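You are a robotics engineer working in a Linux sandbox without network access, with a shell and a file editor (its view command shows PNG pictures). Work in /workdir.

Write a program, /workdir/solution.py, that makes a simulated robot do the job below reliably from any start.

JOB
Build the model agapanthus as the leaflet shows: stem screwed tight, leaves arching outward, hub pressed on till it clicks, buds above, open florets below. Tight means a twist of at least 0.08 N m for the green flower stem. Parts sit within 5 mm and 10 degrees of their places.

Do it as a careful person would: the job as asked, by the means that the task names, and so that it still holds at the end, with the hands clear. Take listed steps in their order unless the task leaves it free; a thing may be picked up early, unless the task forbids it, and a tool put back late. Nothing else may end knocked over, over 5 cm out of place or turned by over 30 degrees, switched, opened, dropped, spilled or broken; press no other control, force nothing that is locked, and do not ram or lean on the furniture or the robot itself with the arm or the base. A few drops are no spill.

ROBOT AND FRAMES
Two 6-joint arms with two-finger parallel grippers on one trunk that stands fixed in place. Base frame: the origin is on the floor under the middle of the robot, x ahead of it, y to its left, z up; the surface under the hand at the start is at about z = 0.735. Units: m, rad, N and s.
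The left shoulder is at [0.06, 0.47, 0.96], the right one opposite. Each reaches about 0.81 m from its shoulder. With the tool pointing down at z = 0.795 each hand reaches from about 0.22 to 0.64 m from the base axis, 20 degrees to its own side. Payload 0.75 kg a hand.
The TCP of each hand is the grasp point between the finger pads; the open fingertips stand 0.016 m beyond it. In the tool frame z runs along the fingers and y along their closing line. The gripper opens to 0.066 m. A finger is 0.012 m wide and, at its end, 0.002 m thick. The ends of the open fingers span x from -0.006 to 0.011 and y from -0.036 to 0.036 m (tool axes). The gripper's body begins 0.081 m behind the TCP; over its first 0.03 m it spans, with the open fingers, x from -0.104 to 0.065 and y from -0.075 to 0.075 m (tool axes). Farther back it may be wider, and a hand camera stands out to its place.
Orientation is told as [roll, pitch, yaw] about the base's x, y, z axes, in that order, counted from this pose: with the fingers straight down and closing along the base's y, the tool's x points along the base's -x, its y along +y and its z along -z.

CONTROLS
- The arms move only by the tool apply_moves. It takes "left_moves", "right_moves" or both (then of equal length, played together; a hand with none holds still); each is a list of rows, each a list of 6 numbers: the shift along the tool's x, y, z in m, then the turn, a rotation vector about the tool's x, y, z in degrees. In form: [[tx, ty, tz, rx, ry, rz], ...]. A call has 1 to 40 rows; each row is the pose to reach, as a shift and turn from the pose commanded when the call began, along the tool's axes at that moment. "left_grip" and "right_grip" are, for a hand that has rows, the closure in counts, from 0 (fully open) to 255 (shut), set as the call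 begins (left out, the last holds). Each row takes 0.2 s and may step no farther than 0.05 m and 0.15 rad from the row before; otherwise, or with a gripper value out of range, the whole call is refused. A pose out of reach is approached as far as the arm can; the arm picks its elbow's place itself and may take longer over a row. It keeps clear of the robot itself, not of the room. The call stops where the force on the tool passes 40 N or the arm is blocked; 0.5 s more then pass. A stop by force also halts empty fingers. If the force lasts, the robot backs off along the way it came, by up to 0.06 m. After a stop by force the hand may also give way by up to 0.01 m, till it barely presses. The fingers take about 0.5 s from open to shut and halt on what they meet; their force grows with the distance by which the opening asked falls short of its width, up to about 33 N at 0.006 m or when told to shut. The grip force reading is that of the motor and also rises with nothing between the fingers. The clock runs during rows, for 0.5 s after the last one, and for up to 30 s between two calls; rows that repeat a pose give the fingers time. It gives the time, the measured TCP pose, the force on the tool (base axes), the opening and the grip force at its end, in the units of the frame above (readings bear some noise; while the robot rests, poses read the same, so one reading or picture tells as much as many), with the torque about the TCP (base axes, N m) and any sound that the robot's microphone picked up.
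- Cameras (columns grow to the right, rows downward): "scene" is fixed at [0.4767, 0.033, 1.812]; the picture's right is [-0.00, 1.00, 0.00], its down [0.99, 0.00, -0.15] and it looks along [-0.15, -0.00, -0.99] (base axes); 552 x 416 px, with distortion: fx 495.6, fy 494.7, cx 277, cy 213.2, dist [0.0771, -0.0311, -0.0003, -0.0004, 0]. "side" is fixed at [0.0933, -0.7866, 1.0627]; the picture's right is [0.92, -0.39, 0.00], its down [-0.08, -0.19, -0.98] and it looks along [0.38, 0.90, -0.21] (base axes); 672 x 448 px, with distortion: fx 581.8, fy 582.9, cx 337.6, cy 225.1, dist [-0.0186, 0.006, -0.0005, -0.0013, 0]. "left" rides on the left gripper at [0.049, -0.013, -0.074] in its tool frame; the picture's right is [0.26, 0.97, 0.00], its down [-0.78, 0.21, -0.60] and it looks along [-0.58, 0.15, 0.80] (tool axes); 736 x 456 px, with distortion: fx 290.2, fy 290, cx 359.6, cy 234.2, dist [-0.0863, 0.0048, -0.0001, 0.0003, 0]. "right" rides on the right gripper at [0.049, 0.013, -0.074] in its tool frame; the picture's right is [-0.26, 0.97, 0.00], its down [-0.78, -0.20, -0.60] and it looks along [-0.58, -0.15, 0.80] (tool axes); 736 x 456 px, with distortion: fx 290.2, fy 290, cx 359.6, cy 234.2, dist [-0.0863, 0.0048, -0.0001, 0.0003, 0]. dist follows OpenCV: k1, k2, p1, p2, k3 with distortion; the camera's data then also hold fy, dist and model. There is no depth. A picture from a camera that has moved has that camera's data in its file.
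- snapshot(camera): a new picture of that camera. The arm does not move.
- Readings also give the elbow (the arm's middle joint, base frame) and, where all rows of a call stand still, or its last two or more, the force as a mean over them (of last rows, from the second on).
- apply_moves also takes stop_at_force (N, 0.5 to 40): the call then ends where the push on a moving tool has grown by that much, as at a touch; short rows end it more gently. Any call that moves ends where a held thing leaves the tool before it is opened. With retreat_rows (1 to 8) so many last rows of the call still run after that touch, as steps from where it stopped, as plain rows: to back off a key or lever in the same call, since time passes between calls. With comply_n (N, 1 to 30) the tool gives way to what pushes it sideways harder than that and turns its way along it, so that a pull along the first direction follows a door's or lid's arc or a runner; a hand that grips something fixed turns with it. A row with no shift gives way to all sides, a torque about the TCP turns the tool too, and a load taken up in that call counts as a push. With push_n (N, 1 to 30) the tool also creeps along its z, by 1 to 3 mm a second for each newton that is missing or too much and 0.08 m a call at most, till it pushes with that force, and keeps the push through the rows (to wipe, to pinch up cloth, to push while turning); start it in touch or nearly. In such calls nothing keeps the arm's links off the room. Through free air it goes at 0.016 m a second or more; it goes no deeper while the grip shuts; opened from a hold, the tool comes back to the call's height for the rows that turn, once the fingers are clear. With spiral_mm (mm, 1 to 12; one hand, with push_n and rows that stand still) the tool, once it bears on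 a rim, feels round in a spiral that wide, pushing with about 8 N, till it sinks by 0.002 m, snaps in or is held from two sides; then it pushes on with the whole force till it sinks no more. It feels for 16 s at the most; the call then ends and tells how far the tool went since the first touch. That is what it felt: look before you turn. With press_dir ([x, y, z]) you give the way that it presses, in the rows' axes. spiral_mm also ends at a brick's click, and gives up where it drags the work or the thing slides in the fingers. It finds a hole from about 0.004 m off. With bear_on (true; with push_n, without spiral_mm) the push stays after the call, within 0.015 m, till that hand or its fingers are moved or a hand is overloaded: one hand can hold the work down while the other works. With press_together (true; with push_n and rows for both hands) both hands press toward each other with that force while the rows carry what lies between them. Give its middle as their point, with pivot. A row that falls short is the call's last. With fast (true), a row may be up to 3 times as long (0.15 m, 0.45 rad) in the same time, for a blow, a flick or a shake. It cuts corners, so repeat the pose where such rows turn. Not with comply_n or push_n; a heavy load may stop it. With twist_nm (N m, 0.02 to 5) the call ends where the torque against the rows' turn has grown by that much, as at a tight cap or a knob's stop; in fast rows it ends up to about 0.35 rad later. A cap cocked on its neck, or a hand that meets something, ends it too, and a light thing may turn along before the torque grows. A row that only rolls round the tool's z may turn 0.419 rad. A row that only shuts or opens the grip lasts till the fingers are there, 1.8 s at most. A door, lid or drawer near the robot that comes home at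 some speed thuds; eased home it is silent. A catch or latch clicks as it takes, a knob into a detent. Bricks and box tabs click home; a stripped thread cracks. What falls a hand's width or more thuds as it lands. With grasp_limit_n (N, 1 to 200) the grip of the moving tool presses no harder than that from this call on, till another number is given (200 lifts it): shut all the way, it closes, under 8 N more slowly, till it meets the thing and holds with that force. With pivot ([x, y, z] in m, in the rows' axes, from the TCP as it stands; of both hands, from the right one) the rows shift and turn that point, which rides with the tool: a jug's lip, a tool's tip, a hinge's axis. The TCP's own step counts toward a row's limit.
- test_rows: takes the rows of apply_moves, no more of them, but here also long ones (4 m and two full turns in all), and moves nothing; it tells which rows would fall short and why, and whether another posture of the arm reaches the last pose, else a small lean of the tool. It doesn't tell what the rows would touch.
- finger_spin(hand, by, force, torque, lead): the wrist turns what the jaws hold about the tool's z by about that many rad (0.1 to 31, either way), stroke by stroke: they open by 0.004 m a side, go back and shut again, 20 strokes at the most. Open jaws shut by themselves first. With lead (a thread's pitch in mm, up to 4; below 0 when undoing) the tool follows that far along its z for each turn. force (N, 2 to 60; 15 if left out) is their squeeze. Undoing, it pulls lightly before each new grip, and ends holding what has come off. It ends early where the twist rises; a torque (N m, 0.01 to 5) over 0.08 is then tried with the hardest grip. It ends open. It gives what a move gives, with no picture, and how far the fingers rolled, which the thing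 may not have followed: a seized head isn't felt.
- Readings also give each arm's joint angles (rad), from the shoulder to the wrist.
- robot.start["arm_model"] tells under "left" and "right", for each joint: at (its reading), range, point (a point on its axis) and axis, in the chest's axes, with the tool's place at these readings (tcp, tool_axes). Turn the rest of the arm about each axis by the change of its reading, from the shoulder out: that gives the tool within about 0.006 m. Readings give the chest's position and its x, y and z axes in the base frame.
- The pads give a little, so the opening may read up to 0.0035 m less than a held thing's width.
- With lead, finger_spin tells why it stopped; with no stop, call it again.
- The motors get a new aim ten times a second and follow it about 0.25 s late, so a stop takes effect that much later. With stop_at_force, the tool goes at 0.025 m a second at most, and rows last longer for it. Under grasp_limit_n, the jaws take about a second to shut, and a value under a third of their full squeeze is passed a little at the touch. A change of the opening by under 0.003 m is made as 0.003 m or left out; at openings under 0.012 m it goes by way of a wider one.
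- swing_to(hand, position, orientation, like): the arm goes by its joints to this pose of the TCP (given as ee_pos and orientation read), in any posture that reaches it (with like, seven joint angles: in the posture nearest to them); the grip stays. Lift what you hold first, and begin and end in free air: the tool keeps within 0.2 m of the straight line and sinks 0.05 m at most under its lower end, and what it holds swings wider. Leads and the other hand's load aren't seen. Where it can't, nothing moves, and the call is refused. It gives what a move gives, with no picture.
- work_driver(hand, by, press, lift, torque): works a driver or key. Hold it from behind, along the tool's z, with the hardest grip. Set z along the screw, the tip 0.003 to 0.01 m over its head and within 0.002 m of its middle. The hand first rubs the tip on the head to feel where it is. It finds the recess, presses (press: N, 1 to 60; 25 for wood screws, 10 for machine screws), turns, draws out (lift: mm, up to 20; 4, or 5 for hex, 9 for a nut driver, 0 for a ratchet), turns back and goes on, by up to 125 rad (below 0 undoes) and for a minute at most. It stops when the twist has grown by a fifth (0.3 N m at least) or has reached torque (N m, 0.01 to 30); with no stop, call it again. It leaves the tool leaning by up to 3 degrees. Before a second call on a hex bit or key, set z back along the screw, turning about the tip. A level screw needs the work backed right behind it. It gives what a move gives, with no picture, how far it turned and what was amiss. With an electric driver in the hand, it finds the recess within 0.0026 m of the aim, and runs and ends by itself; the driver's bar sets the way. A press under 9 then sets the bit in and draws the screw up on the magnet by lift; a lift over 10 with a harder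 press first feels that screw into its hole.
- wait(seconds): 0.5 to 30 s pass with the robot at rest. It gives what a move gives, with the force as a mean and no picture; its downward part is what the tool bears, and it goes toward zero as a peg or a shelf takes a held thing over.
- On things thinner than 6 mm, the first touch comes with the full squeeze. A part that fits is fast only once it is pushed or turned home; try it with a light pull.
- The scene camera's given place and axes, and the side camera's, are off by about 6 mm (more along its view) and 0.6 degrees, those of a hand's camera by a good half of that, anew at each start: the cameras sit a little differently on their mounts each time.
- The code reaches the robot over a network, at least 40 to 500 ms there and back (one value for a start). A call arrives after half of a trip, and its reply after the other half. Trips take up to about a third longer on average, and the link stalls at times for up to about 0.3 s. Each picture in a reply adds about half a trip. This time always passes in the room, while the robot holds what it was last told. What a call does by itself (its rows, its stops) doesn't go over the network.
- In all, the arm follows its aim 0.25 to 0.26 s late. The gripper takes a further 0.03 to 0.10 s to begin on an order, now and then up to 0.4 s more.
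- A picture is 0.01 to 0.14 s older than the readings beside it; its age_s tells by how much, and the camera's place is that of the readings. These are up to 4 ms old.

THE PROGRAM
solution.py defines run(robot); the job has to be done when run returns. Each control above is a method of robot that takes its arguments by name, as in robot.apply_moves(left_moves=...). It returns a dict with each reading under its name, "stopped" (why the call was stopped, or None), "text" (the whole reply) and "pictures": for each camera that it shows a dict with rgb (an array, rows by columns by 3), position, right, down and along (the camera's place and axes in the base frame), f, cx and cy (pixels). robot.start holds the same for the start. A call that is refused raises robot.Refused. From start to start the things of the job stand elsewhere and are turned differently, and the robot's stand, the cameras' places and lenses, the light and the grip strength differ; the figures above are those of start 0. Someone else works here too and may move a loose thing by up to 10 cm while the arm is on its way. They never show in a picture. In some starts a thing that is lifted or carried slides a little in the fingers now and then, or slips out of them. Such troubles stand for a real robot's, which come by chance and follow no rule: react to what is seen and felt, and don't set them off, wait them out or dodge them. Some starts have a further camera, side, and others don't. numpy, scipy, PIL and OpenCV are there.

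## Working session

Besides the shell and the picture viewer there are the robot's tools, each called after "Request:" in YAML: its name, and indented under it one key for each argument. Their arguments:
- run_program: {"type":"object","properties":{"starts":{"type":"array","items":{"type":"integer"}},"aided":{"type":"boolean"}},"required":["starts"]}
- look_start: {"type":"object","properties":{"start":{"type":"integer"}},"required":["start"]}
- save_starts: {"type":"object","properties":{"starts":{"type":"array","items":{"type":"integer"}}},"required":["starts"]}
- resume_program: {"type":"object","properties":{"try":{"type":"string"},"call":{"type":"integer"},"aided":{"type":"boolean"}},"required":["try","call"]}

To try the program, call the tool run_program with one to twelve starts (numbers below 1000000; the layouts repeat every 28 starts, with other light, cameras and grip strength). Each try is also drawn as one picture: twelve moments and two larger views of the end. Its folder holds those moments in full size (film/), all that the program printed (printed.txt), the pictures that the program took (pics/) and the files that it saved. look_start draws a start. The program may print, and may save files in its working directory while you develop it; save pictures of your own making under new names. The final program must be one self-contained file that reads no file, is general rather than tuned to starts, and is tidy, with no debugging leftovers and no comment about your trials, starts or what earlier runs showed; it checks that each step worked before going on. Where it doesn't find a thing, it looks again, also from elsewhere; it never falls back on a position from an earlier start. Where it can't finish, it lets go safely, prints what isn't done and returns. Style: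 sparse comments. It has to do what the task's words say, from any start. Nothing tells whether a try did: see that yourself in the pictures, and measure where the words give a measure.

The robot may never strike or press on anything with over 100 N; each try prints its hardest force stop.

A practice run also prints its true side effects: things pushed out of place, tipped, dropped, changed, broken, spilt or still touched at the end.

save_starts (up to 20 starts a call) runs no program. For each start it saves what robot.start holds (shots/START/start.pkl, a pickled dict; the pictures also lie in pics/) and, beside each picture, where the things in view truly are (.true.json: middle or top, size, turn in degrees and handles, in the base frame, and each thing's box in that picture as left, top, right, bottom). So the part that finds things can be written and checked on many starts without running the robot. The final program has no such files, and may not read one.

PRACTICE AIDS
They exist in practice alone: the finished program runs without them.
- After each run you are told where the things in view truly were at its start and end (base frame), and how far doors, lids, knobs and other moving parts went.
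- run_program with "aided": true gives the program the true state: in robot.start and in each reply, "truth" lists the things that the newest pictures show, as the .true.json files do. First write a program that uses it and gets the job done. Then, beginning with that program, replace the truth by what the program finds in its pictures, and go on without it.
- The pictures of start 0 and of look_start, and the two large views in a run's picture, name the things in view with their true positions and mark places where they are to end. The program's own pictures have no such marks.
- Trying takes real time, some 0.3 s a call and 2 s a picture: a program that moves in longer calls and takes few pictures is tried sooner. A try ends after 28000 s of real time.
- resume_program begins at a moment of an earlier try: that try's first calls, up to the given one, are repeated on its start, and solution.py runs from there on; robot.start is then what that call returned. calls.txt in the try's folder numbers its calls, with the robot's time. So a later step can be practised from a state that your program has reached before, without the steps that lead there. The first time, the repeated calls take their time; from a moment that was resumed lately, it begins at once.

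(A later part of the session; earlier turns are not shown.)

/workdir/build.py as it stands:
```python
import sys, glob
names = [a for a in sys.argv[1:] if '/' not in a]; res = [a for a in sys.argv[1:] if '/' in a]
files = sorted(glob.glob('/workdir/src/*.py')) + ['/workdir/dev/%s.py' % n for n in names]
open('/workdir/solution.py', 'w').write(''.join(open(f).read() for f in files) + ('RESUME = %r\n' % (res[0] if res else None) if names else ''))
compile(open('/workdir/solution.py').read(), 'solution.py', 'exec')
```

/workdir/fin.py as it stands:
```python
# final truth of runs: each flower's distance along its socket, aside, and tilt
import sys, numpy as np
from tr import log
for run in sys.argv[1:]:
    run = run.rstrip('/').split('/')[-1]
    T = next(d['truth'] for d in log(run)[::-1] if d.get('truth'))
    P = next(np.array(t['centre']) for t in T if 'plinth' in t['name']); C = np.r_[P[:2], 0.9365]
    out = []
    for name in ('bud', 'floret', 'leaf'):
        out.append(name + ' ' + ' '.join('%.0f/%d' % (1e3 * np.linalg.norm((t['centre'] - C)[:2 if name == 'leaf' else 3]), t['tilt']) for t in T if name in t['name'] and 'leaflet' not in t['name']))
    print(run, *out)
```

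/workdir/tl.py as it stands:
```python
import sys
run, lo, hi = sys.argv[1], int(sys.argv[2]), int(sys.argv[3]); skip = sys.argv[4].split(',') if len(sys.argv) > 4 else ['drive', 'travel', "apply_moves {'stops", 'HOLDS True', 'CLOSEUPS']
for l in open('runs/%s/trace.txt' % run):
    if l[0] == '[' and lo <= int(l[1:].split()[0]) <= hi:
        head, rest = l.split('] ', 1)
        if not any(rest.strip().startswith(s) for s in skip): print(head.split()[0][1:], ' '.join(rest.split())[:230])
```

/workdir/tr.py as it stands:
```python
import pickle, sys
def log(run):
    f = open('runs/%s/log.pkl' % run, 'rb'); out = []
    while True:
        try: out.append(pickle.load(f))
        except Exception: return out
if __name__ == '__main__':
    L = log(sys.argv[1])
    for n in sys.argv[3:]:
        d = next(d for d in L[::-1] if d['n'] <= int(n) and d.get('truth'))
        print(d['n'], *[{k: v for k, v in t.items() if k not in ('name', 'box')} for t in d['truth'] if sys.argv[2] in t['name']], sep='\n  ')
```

```bash
cd /workdir && cat t34.py; for x in 036_start26:526:45 035_start24:487:25 035_start23:389:60; do IFS=: read r n k <<<$x; echo == $x; python tl.py $r $((n-k)) $((n+3)) | grep -v "confirm" | cut -c1-130; done
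```

```text
# dropped parts: can they be taken and planned?
from rp import *
run = sys.argv[1]; rng = np.random.default_rng(1)
for name, kind, k in (('stem0', STEM, 0), ('leaf', LEAF, -1), ('hub', HUB, 0), ('bud', BUD, 3), ('floret', FLORET, 3)):
    if kind.name not in sys.argv[2]: continue
    f = sorted(glob.glob('runs/%s/d/%s*' % (run, name)), key=lambda f: int(f[:-4].split('_')[-1]))[k]
    b = rebuilt(undump(f)); seat = b.due()[0]; t = b.loose(kind)[0]; out = Counter(); bad = []; t0 = time.time()
    if kind is STEM: b.plinth.move(undump(glob.glob('runs/%s/d/hub*' % run)[0]).plinth.T)
    tree = cKDTree(cloud_of(standing(b.place.things[1:], t)))
    while sum(out.values()) < 30:
        r = rng.integers(len(kind.rests)); T = spin(rng.uniform(0, 7)) @ kind.rests[r]
        t.T = shift(carry(b.place.one(BENCH).T, rng.uniform([-0.32, -0.3, 0], [-0.05, 0.25, 0])) - carry(T, kind.centre) * [1, 1, 0]) @ T
        gap = tree.query(carry(t.T, t.mesh.skin))[0].min()
        if gap < 0.003: continue
        res = 'ok' if b.planner.plan([t], seat)[1] else 'noplan' if b.planner.takings(t) else 'notake'
        if res == 'notake':
            class Done(Exception): pass
            def stop(*a): raise Done(sys._getframe(1).f_locals['way'])
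            b.handler.approach = stop; T0 = t.T
            for n in range(3):
                try: b.handler.shove(t)
                except Done as d:
                    t.T = shift(d.args[0]) @ t.T
                    if b.planner.takings(t): res = 'sh%d' % (n + 1); break
            t.T = T0
        out[res] += 1
        if res[0] == 'n': bad.append('%s%s z%.1f g%d' % (res[2], (t.centre[:2] * 100).round().astype(int), t.T[2, 2], gap * 1e3))
    print(run[9:], kind.name, len(kind.rests), dict(out), '%.1fs' % ((time.time() - t0) / 30), *bad[:12])
== 036_start26:526:45
483 measure [0.95] leaf [422.3 -44.8 754.2] z[ 0.7 0.6 -0.39] yaw 40
487 grip right 0.012
489 measure [0.82] leaf [-12.8 1.2 2. ] z[0.89 0. 0.46] yaw 2 in right
489 PASS right 8 [ 0.52 -0.02 0.87]
495 measure [0.71] leaf [-8.5 1.5 1.6] z[ 0.91 -0.02 0.41] yaw 3 in right
498 measure [0.69] leaf [-8.5 1.4 4.5] z[ 0.92 -0.01 0.39] yaw 3 in right
501 grip left 0.0144
505 measure [0.66] leaf [11.4 -1.2 53.3] z[-0.28 0.01 -0.96] yaw 2 in left
505 measure [0.4] leaf [ 8.7 -0.9 55.5] z[-0.26 0.04 -0.97] yaw -5 in left
505 measure [0.19] leaf [ 59.1 -3.3 -18.3] z[-0.88 0.03 0.48] yaw 178 in left
505 measure [0.4] leaf [-3. 0.3 60.6] z[ 0.24 -0.03 -0.97] yaw -2 in left
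505 measure [0.3] leaf [ 8.6 -3.2 48. ] z[-0.06 0.03 -1. ] yaw -9 in left
505 measure [0.52] leaf [ 8.2 -1.1 55.7] z[-0.05 0.01 -1. ] yaw -0 in left
505 measure [0.17] leaf [38.4 -4.7 7.1] z[-1. 0.08 0.05] yaw 108 in left
505 INSERT leaf left 1.7
508 measure [0.94] plinth [346. 54.7 734.8] z[ 0. -0. 1.] yaw 67
511 measure [0.75] leaf [ 9. -0.3 52.7] z[-0.25 -0. -0.97] yaw 2 in left
511 measure [0.75] leaf [ 9. -0.3 52.7] z[-0.25 -0. -0.97] yaw 2 in left
511 measure [0.46] leaf [-1.8 1.9 33.4] z[ 0.06 0.03 -1. ] yaw -13 in left
511 measure [0.32] leaf [ 9.2 -1.1 51.6] z[-0.16 -0.01 -0.99] yaw 4 in left
511 measure [0.74] leaf [ 9. -0.3 52.7] z[-0.25 -0. -0.97] yaw 2 in left
511 measure [0.25] leaf [ 9.4 -1.3 50.8] z[-0.13 -0.01 -0.99] yaw 3 in left
511 measure [0.76] leaf [ 9. -0. 52.8] z[-0.25 -0. -0.97] yaw 2 in left
511 measure [0.74 0.97] leaf [ 8.8 0.2 52.8] z[-0.25 -0.01 -0.97] yaw 2 in left plinth [345.4 55. 734.8] z[ 0. -0. 1.] yaw 67
511 sight aside 2.9 over mouth 18.1 turn 2.1
515 measure [0.74 0.96] leaf [ 8.9 0. 52.7] z[-0.25 -0. -0.97] yaw 2 in left plinth [345.7 54.7 734.9] z[0. 0. 1.] yaw 67
515 sight aside 0.7 over mouth 7.7 turn 0.4
518 measure [0.72 0.96] leaf [ 8.7 0.3 52.7] z[-0.25 -0.01 -0.97] yaw 2 in left plinth [345.8 54.7 734.8] z[0. 0. 1.] yaw 67
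518 sight aside 0.4 over mouth 2.4 turn 0.1
521 measure [0.75 0.95] leaf [ 9.3 0. 54.2] z[-0.27 0.02 -0.96] yaw 0 in left plinth [345.8 54.6 734.7] z[0. 0. 1.] yaw 67
521 sight aside 2.2 over mouth 0.3 turn 2.9
524 measure [0.75] leaf [ 8.5 0.4 52.2] z[-0.24 -0.02 -0.97] yaw 1 in left
524 measure [0.75] leaf [ 8.5 0.3 52.2] z[-0.24 -0.02 -0.97] yaw 1 in left
524 measure [0.45] leaf [15.2 -0.7 69.9] z[-0.4 0.04 -0.92] yaw 1 in left
524 measure [0.19] leaf [ 9.7 -0.9 47.1] z[-0.06 -0.01 -1. ] yaw 2 in left
524 measure [0.19] leaf [ 8.9 -0.7 50.2] z[-0.09 -0. -1. ] yaw -5 in left
524 measure [0.58] leaf [ 7.7 -0.3 55.4] z[-0.19 0.03 -0.98] yaw 1 in left
524 measure [0.75] leaf [ 8.5 0.3 52.2] z[-0.24 -0.02 -0.97] yaw 1 in left
524 measure [0.77 0.96] leaf [ 8.2 0.6 52.1] z[-0.24 -0.02 -0.97] yaw 1 in left plinth [345.7 54.6 734.8] z[0. 0. 1.] yaw 67
524 sight aside 0.7 over mouth 6.7 turn 1.2
525 PRINT Setback: the leaf has shifted in the hand
525 POINT recover_525
526 POINT leaf2_526
526 PRINT Setback: no leaf could be brought to its seat
526 POINT recover_526
527 PUTDOWN left
== 035_start24:487:25
463 measure [0.92 0.94] hub [ 9.8 -0.3 54.3] z[-0.6 0.01 -0.8 ] yaw 1 in right stem [371.2 -68.9 775.5] z[0. 0. 1.] yaw 73
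463 sight aside 0.7 over mouth -9.4 turn 0.3
470 grip right 0.0
472 grip right 0.0
473 measure [0.92] hub [371.9 -68.5 911.2] z[ 0. -0. 1.] yaw -125
477 measure [0.92] hub [371.8 -68.5 911.4] z[ 0. -0. 1.] yaw -125
486 grip right 0.0
487 PRINT Setback: the hub did not click
487 POINT recover_487
488 POINT hub5_488
== 035_start23:389:60
329 measure [0.65 0.94] leaf [38.1 1.4 18.1] z[-0.91 -0.02 -0.4 ] yaw 88 in left plinth [400.6 82.1 734.9] z[-0. -0. 1.] yaw 71
329 sight aside 0.2 over mouth 1.6 turn 0.2
332 measure [0.65 0.93] leaf [38.6 1.6 18.4] z[-0.91 -0.03 -0.41] yaw 89 in left plinth [400.7 82.2 734.9] z[ 0. -0. 1.] yaw 71
332 sight aside 0.7 over mouth -1.9 turn 0.8
335 measure [0.68 0.96] leaf [38.5 1.7 18.1] z[-0.92 -0.03 -0.4 ] yaw 89 in left plinth [400.8 82.1 734.9] z[-0. -0. 1.] yaw 71
335 sight aside 0.3 over mouth -3.1 turn 0.8
338 measure [0.63 0.93] leaf [38.3 1.6 17.6] z[-0.92 -0.04 -0.39] yaw 90 in left plinth [400.8 82.1 734.9] z[-0. -0. 1.] yaw 71
338 sight aside 0.3 over mouth -3.1 turn 1.3
341 measure [0.64 0.93] leaf [38.7 1.6 15.8] z[-0.94 -0.04 -0.34] yaw 90 in left plinth [400.8 82.2 734.9] z[-0. -0. 1.] yaw 71
341 sight aside 0.0 over mouth -3.0 turn 2.5
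344 measure [0.62] leaf [38.9 1.5 15.6] z[-0.94 -0.03 -0.33] yaw 89 in left
344 measure [0.63] leaf [38.8 1.5 15.8] z[-0.94 -0.03 -0.33] yaw 89 in left
344 measure [0.63] leaf [37.9 1.6 16.5] z[-0.94 -0.03 -0.34] yaw 90 in left
344 measure [0.63] leaf [38.8 1.5 15.9] z[-0.94 -0.03 -0.33] yaw 89 in left
344 measure [0.63] leaf [38.8 1.5 15.9] z[-0.94 -0.03 -0.33] yaw 89 in left
344 measure [0.64] leaf [38.7 1.6 16.5] z[-0.94 -0.03 -0.34] yaw 89 in left
344 measure [0.62] leaf [38.9 1.5 15.7] z[-0.94 -0.03 -0.33] yaw 89 in left
344 measure [0.66 0.92] leaf [38.6 1.4 15. ] z[-0.94 -0.03 -0.33] yaw 89 in left plinth [400.6 82. 735. ] z[-0. -0. 1.] yaw 71
344 sight aside 1.1 over mouth 6.6 turn 3.7
347 measure [0.62 0.94] leaf [38.6 1.5 14.8] z[-0.94 -0.03 -0.33] yaw 89 in left plinth [400.8 82.2 735. ] z[-0. -0. 1.] yaw 71
347 sight aside 0.6 over mouth 6.5 turn 0.5
355 measure [0.62 0.95] leaf [38.2 1.5 14.8] z[-0.94 -0.02 -0.33] yaw 89 in left plinth [400.6 82. 734.9] z[-0. -0. 1.] yaw 71
355 sight aside 0.6 over mouth 2.7 turn 0.3
358 measure [0.61 0.92] leaf [38.8 1.6 15. ] z[-0.94 -0.03 -0.33] yaw 89 in left plinth [400.8 82.1 734.9] z[-0. -0. 1.] yaw 71
358 sight aside 1.0 over mouth -1.2 turn 1.1
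361 measure [0.66 0.94] leaf [39.2 1.8 13.9] z[-0.95 -0.04 -0.3 ] yaw 91 in left plinth [400.8 82.1 734.9] z[-0. -0. 1.] yaw 71
361 sight aside 0.7 over mouth -2.0 turn 2.2
364 measure [0.63 0.97] leaf [38.6 1.6 13. ] z[-0.96 -0.04 -0.28] yaw 91 in left plinth [400.9 82.1 734.9] z[-0. -0. 1.] yaw 71
364 sight aside 0.6 over mouth -1.9 turn 0.8
367 measure [0.73] leaf [39.4 1.8 12.7] z[-0.97 -0.01 -0.26] yaw 88 in left
367 measure [0.71] leaf [38.8 1.8 12.9] z[-0.97 -0.01 -0.26] yaw 88 in left
367 measure [0.69] leaf [39.3 1.7 13. ] z[-0.96 -0. -0.26] yaw 87 in left
367 measure [0.48] leaf [40.2 1.6 15.2] z[-0.95 -0.03 -0.3 ] yaw 90 in left
367 measure [0.69] leaf [39.3 1.8 13.1] z[-0.96 -0. -0.26] yaw 87 in left
367 measure [0.6] leaf [37.9 1.3 14.2] z[-0.96 -0.03 -0.29] yaw 91 in left
367 measure [0.59] leaf [37.9 1.6 14.5] z[-0.96 -0.03 -0.29] yaw 90 in left
367 measure [0.61 0.95] leaf [39.4 1.9 12. ] z[-0.97 -0.01 -0.26] yaw 88 in left plinth [400.8 82. 735. ] z[-0. -0. 1.] yaw 71
367 sight aside 1.5 over mouth 6.6 turn 4.8
370 measure [0.6 0.94] leaf [39.3 1.9 12. ] z[-0.96 -0.02 -0.27] yaw 89 in left plinth [401. 81.9 735. ] z[-0. -0. 1.] yaw 71
370 sight aside 0.8 over mouth 7.3 turn 1.1
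378 measure [0.61 0.96] leaf [39.4 1.9 12. ] z[-0.96 -0.02 -0.27] yaw 89 in left plinth [400.8 82. 735. ] z[-0. -0. 1.] yaw 71
378 sight aside 0.6 over mouth 3.1 turn 0.7
381 measure [0.63 0.96] leaf [39.5 2. 12.1] z[-0.96 -0.02 -0.27] yaw 89 in left plinth [400.8 82. 735. ] z[-0. -0. 1.] yaw 71
381 sight aside 1.4 over mouth -0.8 turn 0.7
384 measure [0.6 0.93] leaf [39.4 2.1 12. ] z[-0.96 -0.02 -0.26] yaw 89 in left plinth [401. 81.9 735. ] z[-0. -0. 1.] yaw 71
384 sight aside 1.8 over mouth -0.7 turn 0.5
387 measure [0.63 0.94] leaf [39.5 2.1 12. ] z[-0.96 -0.03 -0.26] yaw 89 in left plinth [401. 82. 735.1] z[-0. -0. 1.] yaw 71
387 sight aside 2.3 over mouth -0.8 turn 0.9
389 PRINT Setback: the leaf does not go into its seat
389 POINT recover_389
390 POINT leaf1_390
390 PASS left 35 [ 0.4 -0.07 0.89]
```

```bash
cd /workdir && python build.py log full && df -h /workdir | tail -1 && du -sh runs && (nohup sh -c 'for i in $(seq 50); do ps -eo rss,cmd --sort=-rss | head -4 | cut -c1-70 | tr "\n" "|"; free -m | sed -n 2p; sleep 60; done' > mem.txt 2>&1 &)
```

```text
/dev/vda        252G   14G   68G  17% /
12G	runs
```

Request:
run_program:
  starts: [41,42,28,29,31,32,33,55]
  aided: true

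```text
start 41: the program ran to its end; ended at 1731 s after 1151 calls; force stops 0; side effects: none; picture: runs/039_start41/film.png
truly, at the start (base frame, m): stone plinth middle [0.496, 0.077, 0.761], turned -104.0 degrees; strap leaf middle [0.375, -0.252, 0.786], turned -90.0 degrees; strap leaf middle [0.425, -0.252, 0.786], turned -90.0 degrees; strap leaf middle [0.475, -0.252, 0.786], turned -90.0 degrees; strap leaf middle [0.525, -0.252, 0.786], turned -90.0 degrees; purple bud middle [0.38, 0.448, 0.778], turned -90.0 degrees; purple bud middle [0.38, 0.383, 0.778], turned -90.0 degrees; purple bud middle [0.38, 0.318, 0.778], turned -90.0 degrees; purple bud middle [0.38, 0.253, 0.778], turned -90.0 degrees; purple bud middle [0.45, 0.448, 0.778], turned -90.0 degrees; purple bud middle [0.45, 0.383, 0.778], turned -90.0 degrees; open blue floret middle [0.347, 0.139, 0.745], turned -41.0 degrees; open blue floret middle [0.433, -0.088, 0.745], turned 141.0 degrees; open blue floret middle [0.44, 0.501, 0.745], turned -100.0 degrees; open blue floret middle [0.323, 0.286, 0.745], turned -136.0 degrees; open blue floret middle [0.668, 0.404, 0.745], turned 19.0 degrees
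truly, at the end (base frame, m): stone plinth middle [0.384, 0.09, 0.761], turned -101.0 degrees; strap leaf middle [0.452, 0.077, 0.804], turned -11.0 degrees; strap leaf middle [0.398, 0.158, 0.804], turned 79.0 degrees; strap leaf middle [0.37, 0.022, 0.804], turned -101.0 degrees; strap leaf middle [0.316, 0.104, 0.804], turned 169.0 degrees; purple bud middle [0.396, 0.117, 0.98], turned -91.0 degrees; purple bud middle [0.385, 0.061, 0.98], turned 111.0 degrees; purple bud middle [0.356, 0.08, 0.98], turned -127.0 degrees; purple bud middle [0.362, 0.11, 0.98], turned -110.0 degrees; purple bud middle [0.413, 0.083, 0.98], turned 102.0 degrees; purple bud middle [0.381, 0.089, 0.989], turned -173.0 degrees; open blue floret middle [0.426, 0.11, 0.958], turned -25.0 degrees; open blue floret middle [0.416, 0.057, 0.958], turned -154.0 degrees; open blue floret middle [0.379, 0.136, 0.958], turned 62.0 degrees; open blue floret middle [0.361, 0.05, 0.958], turned 88.0 degrees; open blue floret middle [0.339, 0.099, 0.958], turned -61.0 degrees
The agapanthus is built.

start 42: the program ran to its end; ended at 2003 s after 1140 calls; force stops 0; side effects: none; picture: runs/039_start42/film.png
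truly, at the start (base frame, m): stone plinth middle [0.465, 0.096, 0.761], turned -84.0 degrees; strap leaf middle [0.373, -0.197, 0.786], turned -92.0 degrees; strap leaf middle [0.423, -0.199, 0.786], turned -92.0 degrees; strap leaf middle [0.473, -0.201, 0.786], turned -92.0 degrees; strap leaf middle [0.522, -0.203, 0.786], turned -92.0 degrees; purple bud middle [0.38, 0.498, 0.778], turned -90.0 degrees; purple bud middle [0.38, 0.433, 0.778], turned -90.0 degrees; purple bud middle [0.38, 0.368, 0.778], turned -90.0 degrees; purple bud middle [0.38, 0.303, 0.778], turned -90.0 degrees; purple bud middle [0.45, 0.498, 0.778], turned -90.0 degrees; purple bud middle [0.45, 0.433, 0.778], turned -90.0 degrees; open blue floret middle [0.323, 0.135, 0.745], turned 158.0 degrees; open blue floret middle [0.329, 0.416, 0.745], turned -39.0 degrees; open blue floret middle [0.712, 0.435, 0.745], turned -87.0 degrees; open blue floret middle [0.583, 0.465, 0.745], turned 180.0 degrees; open blue floret middle [0.556, 0.361, 0.745], turned 177.0 degrees
truly, at the end (base frame, m): stone plinth middle [0.376, 0.144, 0.761], turned -85.0 degrees; strap leaf middle [0.445, 0.15, 0.804], turned 5.0 degrees; strap leaf middle [0.371, 0.213, 0.804], turned 95.0 degrees; strap leaf middle [0.307, 0.138, 0.804], turned -175.0 degrees; strap leaf middle [0.382, 0.075, 0.804], turned -85.0 degrees; purple bud middle [0.373, 0.144, 0.989], turned -116.0 degrees; purple bud middle [0.358, 0.168, 0.979], turned -136.0 degrees; purple bud middle [0.349, 0.135, 0.98], turned -141.0 degrees; purple bud middle [0.381, 0.115, 0.98], turned -63.0 degrees; purple bud middle [0.389, 0.17, 0.98], turned -87.0 degrees; purple bud middle [0.405, 0.134, 0.98], turned 110.0 degrees; open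 blue floret middle [0.373, 0.19, 0.958], turned 42.0 degrees; open blue floret middle [0.406, 0.108, 0.958], turned 57.0 degrees; open blue floret middle [0.712, 0.435, 0.745], turned -87.0 degrees; open blue floret middle [0.42, 0.161, 0.958], turned -8.0 degrees; open blue floret middle [0.351, 0.105, 0.958], turned 113.0 degrees
DEV STOP

start 28: the program ran to its end; ended at 2397 s after 1264 calls; force stops 0; side effects: none; picture: runs/039_start28/film.png
truly, at the start (base frame, m): stone plinth middle [0.5, 0.041, 0.761], turned -113.0 degrees; strap leaf middle [0.375, -0.302, 0.786], turned -90.0 degrees; strap leaf middle [0.425, -0.302, 0.786], turned -90.0 degrees; strap leaf middle [0.475, -0.302, 0.786], turned -90.0 degrees; strap leaf middle [0.525, -0.302, 0.786], turned -90.0 degrees; purple bud middle [0.388, 0.398, 0.778], turned -88.0 degrees; purple bud middle [0.389, 0.333, 0.778], turned -88.0 degrees; purple bud middle [0.391, 0.268, 0.778], turned -88.0 degrees; purple bud middle [0.393, 0.203, 0.778], turned -88.0 degrees; purple bud middle [0.458, 0.4, 0.778], turned -88.0 degrees; purple bud middle [0.459, 0.335, 0.778], turned -88.0 degrees; open blue floret middle [0.321, 0.105, 0.745], turned 54.0 degrees; open blue floret middle [0.264, 0.162, 0.739], turned 114.0 degrees; open blue floret middle [0.414, 0.444, 0.745], turned 82.0 degrees; open blue floret middle [0.569, 0.178, 0.745], turned -66.0 degrees; open blue floret middle [0.573, 0.242, 0.745], turned 173.0 degrees
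truly, at the end (base frame, m): stone plinth middle [0.348, -0.038, 0.761], turned -113.0 degrees; strap leaf middle [0.321, -0.102, 0.804], turned -113.0 degrees; strap leaf middle [0.284, -0.011, 0.804], turned 157.0 degrees; strap leaf middle [0.375, 0.026, 0.804], turned 67.0 degrees; strap leaf middle [0.411, -0.066, 0.804], turned -23.0 degrees; purple bud middle [0.356, -0.067, 0.979], turned -62.0 degrees; purple bud middle [0.327, -0.018, 0.98], turned -137.0 degrees; purple bud middle [0.323, -0.055, 0.979], turned -33.0 degrees; purple bud middle [0.351, -0.039, 0.989], turned -84.0 degrees; purple bud middle [0.377, -0.042, 0.98], turned -39.0 degrees; purple bud middle [0.36, -0.011, 0.98], turned -142.0 degrees; open blue floret middle [0.387, -0.014, 0.958], turned -17.0 degrees; open blue floret middle [0.384, -0.068, 0.958], turned 170.0 degrees; open blue floret middle [0.336, 0.006, 0.959], turned 29.0 degrees; open blue floret middle [0.302, -0.036, 0.959], turned 83.0 degrees; open blue floret middle [0.33, -0.081, 0.958], turned -31.0 degrees
The agapanthus is built.

start 29: the program ran to its end; ended at 1650 s after 1112 calls; force stops 0; side effects: none; picture: runs/039_start29/film.png
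truly, at the start (base frame, m): stone plinth middle [0.462, -0.048, 0.761], turned -78.0 degrees; strap leaf middle [0.378, -0.341, 0.786], turned -92.0 degrees; strap leaf middle [0.428, -0.343, 0.786], turned -92.0 degrees; strap leaf middle [0.478, -0.345, 0.786], turned -92.0 degrees; strap leaf middle [0.528, -0.347, 0.786], turned -92.0 degrees; purple bud middle [0.38, 0.348, 0.778], turned -90.0 degrees; purple bud middle [0.38, 0.283, 0.778], turned -90.0 degrees; purple bud middle [0.38, 0.218, 0.778], turned -90.0 degrees; purple bud middle [0.38, 0.153, 0.778], turned -90.0 degrees; purple bud middle [0.45, 0.348, 0.778], turned -90.0 degrees; purple bud middle [0.45, 0.282, 0.778], turned -90.0 degrees; open blue floret middle [0.528, 0.412, 0.745], turned -85.0 degrees; open blue floret middle [0.38, 0.07, 0.745], turned 116.0 degrees; open blue floret middle [0.661, 0.284, 0.745], turned -68.0 degrees; open blue floret middle [0.576, 0.389, 0.745], turned 53.0 degrees; open blue floret middle [0.286, 0.156, 0.745], turned 32.0 degrees
truly, at the end (base frame, m): stone plinth middle [0.422, -0.085, 0.761], turned -80.0 degrees; strap leaf middle [0.491, -0.074, 0.804], turned 10.0 degrees; strap leaf middle [0.411, -0.017, 0.804], turned 100.0 degrees; strap leaf middle [0.354, -0.096, 0.804], turned -170.0 degrees; strap leaf middle [0.435, -0.153, 0.804], turned -80.0 degrees; purple bud middle [0.417, -0.115, 0.979], turned -4.0 degrees; purple bud middle [0.392, -0.09, 0.979], turned -76.0 degrees; purple bud middle [0.442, -0.062, 0.979], turned 61.0 degrees; purple bud middle [0.425, -0.083, 0.989], turned 4.0 degrees; purple bud middle [0.409, -0.058, 0.979], turned -149.0 degrees; purple bud middle [0.447, -0.1, 0.98], turned -94.0 degrees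; open blue floret middle [0.429, -0.039, 0.958], turned 50.0 degrees; open blue floret middle [0.389, -0.117, 0.958], turned 94.0 degrees; open blue floret middle [0.382, -0.063, 0.959], turned -41.0 degrees; open blue floret middle [0.468, -0.077, 0.958], turned 4.0 degrees; open blue floret middle [0.445, -0.126, 0.958], turned 148.0 degrees
The agapanthus is built.

start 31: the program ran to its end; ended at 1601 s after 1140 calls; force stops 0; side effects: none; picture: runs/039_start31/film.png
truly, at the start (base frame, m): stone plinth middle [0.487, 0.045, 0.761], turned -86.0 degrees; strap leaf middle [0.373, -0.222, 0.786], turned -110.0 degrees; strap leaf middle [0.42, -0.239, 0.786], turned -110.0 degrees; strap leaf middle [0.467, -0.256, 0.786], turned -110.0 degrees; strap leaf middle [0.514, -0.274, 0.786], turned -110.0 degrees; purple bud middle [0.393, 0.446, 0.778], turned -89.0 degrees; purple bud middle [0.395, 0.381, 0.778], turned -89.0 degrees; purple bud middle [0.397, 0.316, 0.778], turned -89.0 degrees; purple bud middle [0.398, 0.251, 0.778], turned -89.0 degrees; purple bud middle [0.463, 0.448, 0.778], turned -89.0 degrees; purple bud middle [0.465, 0.383, 0.778], turned -89.0 degrees; open blue floret middle [0.387, -0.061, 0.745], turned -120.0 degrees; open blue floret middle [0.53, 0.144, 0.745], turned 172.0 degrees; open blue floret middle [0.584, 0.427, 0.745], turned -179.0 degrees; open blue floret middle [0.365, 0.129, 0.745], turned -55.0 degrees; open blue floret middle [0.635, 0.359, 0.745], turned -17.0 degrees
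truly, at the end (base frame, m): stone plinth middle [0.35, 0.043, 0.761], turned -88.0 degrees; strap leaf middle [0.419, 0.045, 0.804], turned 2.0 degrees; strap leaf middle [0.352, -0.026, 0.804], turned -88.0 degrees; strap leaf middle [0.348, 0.112, 0.804], turned 92.0 degrees; strap leaf middle [0.281, 0.04, 0.804], turned -178.0 degrees; purple bud middle [0.333, 0.067, 0.98], turned -147.0 degrees; purple bud middle [0.321, 0.034, 0.98], turned -146.0 degrees; purple bud middle [0.352, 0.014, 0.98], turned 76.0 degrees; purple bud middle [0.369, 0.065, 0.98], turned -93.0 degrees; purple bud middle [0.377, 0.033, 0.98], turned 142.0 degrees; purple bud middle [0.351, 0.04, 0.989], turned -167.0 degrees; open blue floret middle [0.379, 0.007, 0.958], turned -160.0 degrees; open blue floret middle [0.393, 0.059, 0.958], turned -30.0 degrees; open blue floret middle [0.349, 0.089, 0.958], turned 96.0 degrees; open blue floret middle [0.305, 0.057, 0.958], turned 33.0 degrees; open blue floret middle [0.323, 0.006, 0.959], turned 87.0 degrees
The agapanthus is built.

start 32: the program ran to its end; ended at 1809 s after 1069 calls; force stops 0; side effects: none; picture: runs/039_start32/film.png
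truly, at the start (base frame, m): stone plinth middle [0.462, -0.047, 0.761], turned -93.0 degrees; strap leaf middle [0.375, -0.33, 0.786], turned -90.0 degrees; strap leaf middle [0.425, -0.33, 0.786], turned -90.0 degrees; strap leaf middle [0.475, -0.331, 0.786], turned -90.0 degrees; strap leaf middle [0.525, -0.331, 0.786], turned -90.0 degrees; purple bud middle [0.38, 0.348, 0.778], turned -90.0 degrees; purple bud middle [0.38, 0.283, 0.778], turned -90.0 degrees; purple bud middle [0.38, 0.218, 0.778], turned -90.0 degrees; purple bud middle [0.38, 0.153, 0.778], turned -90.0 degrees; purple bud middle [0.45, 0.348, 0.778], turned -90.0 degrees; purple bud middle [0.45, 0.283, 0.778], turned -90.0 degrees; open blue floret middle [0.301, 0.347, 0.745], turned 160.0 degrees; open blue floret middle [0.309, 0.251, 0.745], turned 6.0 degrees; open blue floret middle [0.562, 0.083, 0.745], turned -67.0 degrees; open blue floret middle [0.46, 0.109, 0.745], turned -74.0 degrees; open blue floret middle [0.638, 0.231, 0.745], turned 75.0 degrees
truly, at the end (base frame, m): stone plinth middle [0.363, -0.053, 0.761], turned -96.0 degrees; strap leaf middle [0.371, 0.016, 0.804], turned 84.0 degrees; strap leaf middle [0.355, -0.121, 0.804], turned -96.0 degrees; strap leaf middle [0.295, -0.045, 0.804], turned 174.0 degrees; strap leaf middle [0.432, -0.06, 0.804], turned -6.0 degrees; purple bud middle [0.368, -0.081, 0.98], turned -63.0 degrees; purple bud middle [0.343, -0.032, 0.98], turned -149.0 degrees; purple bud middle [0.338, -0.069, 0.979], turned 125.0 degrees; purple bud middle [0.377, -0.026, 0.98], turned -127.0 degrees; purple bud middle [0.393, -0.054, 0.979], turned -69.0 degrees; purple bud middle [0.362, -0.05, 0.989], turned 128.0 degrees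; open blue floret middle [0.399, -0.082, 0.958], turned -9.0 degrees; open blue floret middle [0.403, -0.029, 0.958], turned -41.0 degrees; open blue floret middle [0.352, -0.008, 0.959], turned 22.0 degrees; open blue floret middle [0.317, -0.051, 0.958], turned 25.0 degrees; open blue floret middle [0.346, -0.096, 0.958], turned 99.0 degrees
The agapanthus is built.

start 33: the program ran to its end; ended at 2062 s after 1122 calls; force stops 0; side effects: none; picture: runs/039_start33/film.png
truly, at the start (base frame, m): stone plinth middle [0.454, -0.05, 0.761], turned -56.0 degrees; strap leaf middle [0.375, -0.352, 0.786], turned -90.0 degrees; strap leaf middle [0.425, -0.352, 0.786], turned -90.0 degrees; strap leaf middle [0.475, -0.352, 0.786], turned -90.0 degrees; strap leaf middle [0.525, -0.352, 0.786], turned -90.0 degrees; purple bud middle [0.38, 0.348, 0.778], turned -90.0 degrees; purple bud middle [0.38, 0.283, 0.778], turned -90.0 degrees; purple bud middle [0.38, 0.218, 0.778], turned -90.0 degrees; purple bud middle [0.38, 0.153, 0.778], turned -90.0 degrees; purple bud middle [0.45, 0.348, 0.778], turned -90.0 degrees; purple bud middle [0.45, 0.283, 0.778], turned -90.0 degrees; open blue floret middle [0.311, 0.088, 0.745], turned 19.0 degrees; open blue floret middle [0.637, 0.286, 0.745], turned 6.0 degrees; open blue floret middle [0.339, 0.352, 0.745], turned -154.0 degrees; open blue floret middle [0.66, 0.333, 0.745], turned 140.0 degrees; open blue floret middle [0.303, 0.22, 0.745], turned 9.0 degrees
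truly, at the end (base frame, m): stone plinth middle [0.372, -0.061, 0.761], turned -64.0 degrees; strap leaf middle [0.434, -0.031, 0.804], turned 26.0 degrees; strap leaf middle [0.402, -0.123, 0.804], turned -64.0 degrees; strap leaf middle [0.342, 0.002, 0.804], turned 116.0 degrees; strap leaf middle [0.309, -0.091, 0.804], turned -154.0 degrees; purple bud middle [0.399, -0.075, 0.979], turned -59.0 degrees; purple bud middle [0.343, -0.067, 0.98], turned 171.0 degrees; purple bud middle [0.357, -0.035, 0.98], turned -119.0 degrees; purple bud middle [0.368, -0.061, 0.989], turned 13.0 degrees; purple bud middle [0.365, -0.091, 0.979], turned -7.0 degrees; purple bud middle [0.394, -0.04, 0.979], turned -72.0 degrees; open blue floret middle [0.392, -0.103, 0.958], turned 66.0 degrees; open blue floret middle [0.338, -0.092, 0.958], turned 11.0 degrees; open blue floret middle [0.333, -0.036, 0.959], turned 44.0 degrees; open blue floret middle [0.381, -0.015, 0.958], turned 48.0 degrees; open blue floret middle [0.418, -0.056, 0.958], turned -24.0 degrees
The agapanthus is built.

start 55: the program ran to its end; ended at 2074 s after 1205 calls; force stops 0; side effects: none; picture: runs/039_start55/film.png
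truly, at the start (base frame, m): stone plinth middle [0.497, 0.144, 0.761], turned -88.0 degrees; strap leaf middle [0.38, -0.095, 0.786], turned -121.0 degrees; strap leaf middle [0.423, -0.12, 0.786], turned -121.0 degrees; strap leaf middle [0.466, -0.146, 0.786], turned -121.0 degrees; strap leaf middle [0.509, -0.171, 0.786], turned -121.0 degrees; purple bud middle [0.38, 0.548, 0.778], turned -90.0 degrees; purple bud middle [0.38, 0.483, 0.778], turned -90.0 degrees; purple bud middle [0.38, 0.418, 0.778], turned -90.0 degrees; purple bud middle [0.38, 0.353, 0.778], turned -90.0 degrees; purple bud middle [0.45, 0.548, 0.778], turned -90.0 degrees; purple bud middle [0.45, 0.483, 0.778], turned -90.0 degrees; open blue floret middle [0.566, 0.595, 0.745], turned 89.0 degrees; open blue floret middle [0.395, 0.174, 0.745], turned -175.0 degrees; open blue floret middle [0.504, 0.26, 0.745], turned 90.0 degrees; open blue floret middle [0.315, 0.523, 0.745], turned -11.0 degrees; open blue floret middle [0.332, 0.214, 0.745], turned -101.0 degrees
truly, at the end (base frame, m): stone plinth middle [0.349, 0.19, 0.761], turned -86.0 degrees; strap leaf middle [0.418, 0.194, 0.804], turned 4.0 degrees; strap leaf middle [0.354, 0.121, 0.804], turned -86.0 degrees; strap leaf middle [0.345, 0.259, 0.804], turned 94.0 degrees; strap leaf middle [0.28, 0.185, 0.804], turned -176.0 degrees; purple bud middle [0.321, 0.178, 0.979], turned 175.0 degrees; purple bud middle [0.329, 0.211, 0.98], turned -114.0 degrees; purple bud middle [0.35, 0.193, 0.989], turned -129.0 degrees; purple bud middle [0.367, 0.214, 0.979], turned -94.0 degrees; purple bud middle [0.378, 0.181, 0.98], turned -180.0 degrees; purple bud middle [0.348, 0.161, 0.98], turned 177.0 degrees; open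 blue floret middle [0.394, 0.206, 0.958], turned -10.0 degrees; open blue floret middle [0.304, 0.201, 0.958], turned -106.0 degrees; open blue floret middle [0.325, 0.15, 0.958], turned 87.0 degrees; open blue floret middle [0.379, 0.155, 0.958], turned 80.0 degrees; open blue floret middle [0.347, 0.236, 0.958], turned 63.0 degrees
The agapanthus is built.
```

```bash
cd /workdir && cp -r src src_039 && python fin.py runs/039_* ; for r in runs/039_*; do echo $r; grep -h "PRINT\|SHOVE" $r/trace.txt | cut -c1-130 | head -12; done; sed -n '10p;30p;45p' mem.txt; grep -h "TAKE floret\|SHOVE" runs/033_start14/trace.txt | cut -c1-130
```

```text
039_start28 bud 52/38 52/36 52/38 53/6 52/37 53/37 floret 51/69 52/69 51/67 51/66 51/68 leaf 69/4 69/4 69/4 69/4
039_start29 bud 52/39 52/39 52/38 53/7 52/39 52/35 floret 51/68 51/68 51/67 51/68 52/69 leaf 70/4 69/4 69/4 69/4
039_start31 bud 53/37 53/37 52/37 52/36 52/37 53/5 floret 51/69 51/69 51/68 52/69 51/67 leaf 69/4 69/4 69/4 69/4
039_start32 bud 52/36 52/35 52/38 53/37 52/38 53/6 floret 51/69 51/69 51/67 51/68 51/69 leaf 69/4 68/4 68/4 69/4
039_start33 bud 52/39 53/36 53/36 53/6 52/39 52/38 floret 51/69 51/68 51/67 52/69 51/69 leaf 69/4 69/4 70/4 70/4
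039_start41 bud 53/36 52/36 53/37 53/37 53/36 53/7 floret 51/69 51/69 51/69 51/68 51/69 leaf 69/4 69/4 69/4 69/4
039_start42 bud 53/7 52/38 52/36 53/36 52/35 53/37 floret 51/68 52/69 484/78 52/69 51/68 leaf 69/4 69/4 69/4 69/4
039_start55 bud 52/39 52/37 53/6 52/38 53/37 52/36 floret 52/70 51/69 51/68 51/68 51/69 leaf 69/4 69/4 69/4 69/4
runs/039_start28
[536 t1006 w1226 c53] PRINT Setback: the hub is not where it should be
[555 t1065 w1279 c58] SHOVE hub [498.7 -30.  739.6] z[ 0.64 -0.65  0.41] yaw 16
[569 t1101 w1314 c62] PRINT Setback: no hub could be brought to its seat
[1145 t2100 w2659 c146] SHOVE floret [604.8 193.8 737. ] z[-0.87 -0.46  0.16] yaw -59
[1157 t2136 w2695 c152] PRINT Setback: no floret could be brought to its seat
[1264 t2397 w2998 c176] PRINT The agapanthus is built.
runs/039_start29
[1112 t1650 w2320 c131] PRINT The agapanthus is built.
runs/039_start31
[1140 t1601 w2286 c150] PRINT The agapanthus is built.
runs/039_start32
[1069 t1809 w2493 c145] PRINT The agapanthus is built.
runs/039_start33
[865 t1544 w1986 c96] PRINT Setback: the hub is not where it should be
[1122 t2062 w2747 c152] PRINT The agapanthus is built.
runs/039_start41
[443 t732 w946 c50] PRINT Setback: the leaf has shifted in the hand
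[1151 t1731 w2496 c162] PRINT The agapanthus is built.
runs/039_start42
[451 t844 w1062 c46] PRINT Setback: the leaf does not go into its seat
[1124 t1927 w2730 c149] SHOVE floret [747.4 431.6 737.8] z[-0.98 -0.03  0.22] yaw 106
[1124 t1927 w2735 c153] PRINT Setback: no floret could be brought to its seat
[1125 t1934 w2740 c153] SHOVE floret [747.4 431.6 737.8] z[-0.98 -0.03  0.22] yaw 106
[1125 t1934 w2744 c157] PRINT Setback: no floret could be brought to its seat
[1126 t1940 w2749 c157] SHOVE floret [747.4 431.6 737.8] z[-0.98 -0.03  0.22] yaw 106
[1126 t1940 w2753 c162] PRINT Setback: no floret could be brought to its seat
[1127 t1947 w2757 c162] SHOVE floret [747.4 431.6 737.8] z[-0.98 -0.03  0.22] yaw 106
[1127 t1947 w2762 c166] PRINT Setback: no floret could be brought to its seat
[1128 t1953 w2767 c166] SHOVE floret [747.4 431.6 737.8] z[-0.98 -0.03  0.22] yaw 106
[1128 t1953 w2771 c170] PRINT Setback: no floret could be brought to its seat
[1129 t1958 w2775 c170] SHOVE floret [747.4 431.6 737.8] z[-0.98 -0.03  0.22] yaw 106
runs/039_start55
[1205 t2074 w2979 c164] PRINT The agapanthus is built.
[55 t125 w187 c20] TAKE floret [305.5  99.2 736.7] z[0.37 0.91 0.2 ] yaw 155 left 10 0.7
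[901 t1314 w2088 c96] TAKE floret [348.5 441.8 738. ] z[-0.62 -0.75  0.23] yaw 57 left 5 0.4
[953 t1380 w2215 c104] TAKE floret [579.5 425.8 736.2] z[0.01 0.97 0.22] yaw 1 left 20 0.1
[1011 t1470 w2370 c110] TAKE floret [521.4 321.8 760.9] z[-0.87  0.44  0.21] yaw -120 left 21 0.6
[1034 t1529 w2439 c118] TAKE floret [451.1 346.9 760.8] z[-0.89  0.4   0.22] yaw -66 left 21 0.6
[1078 t1592 w2559 c122] TAKE floret [544.  323.6 736.9] z[0.24 0.95 0.21] yaw 171 left 19 2.1
[1148 t1683 w2734 c131] TAKE floret [744.7 435.5 737.7] z[-0.98 -0.08  0.2 ] yaw 60 left 18 0.6
[1158 t1711 w2767 c132] TAKE floret [745.8 434.2 735.7] z[-0.97 -0.06  0.22] yaw 57 left 18 0.9
```

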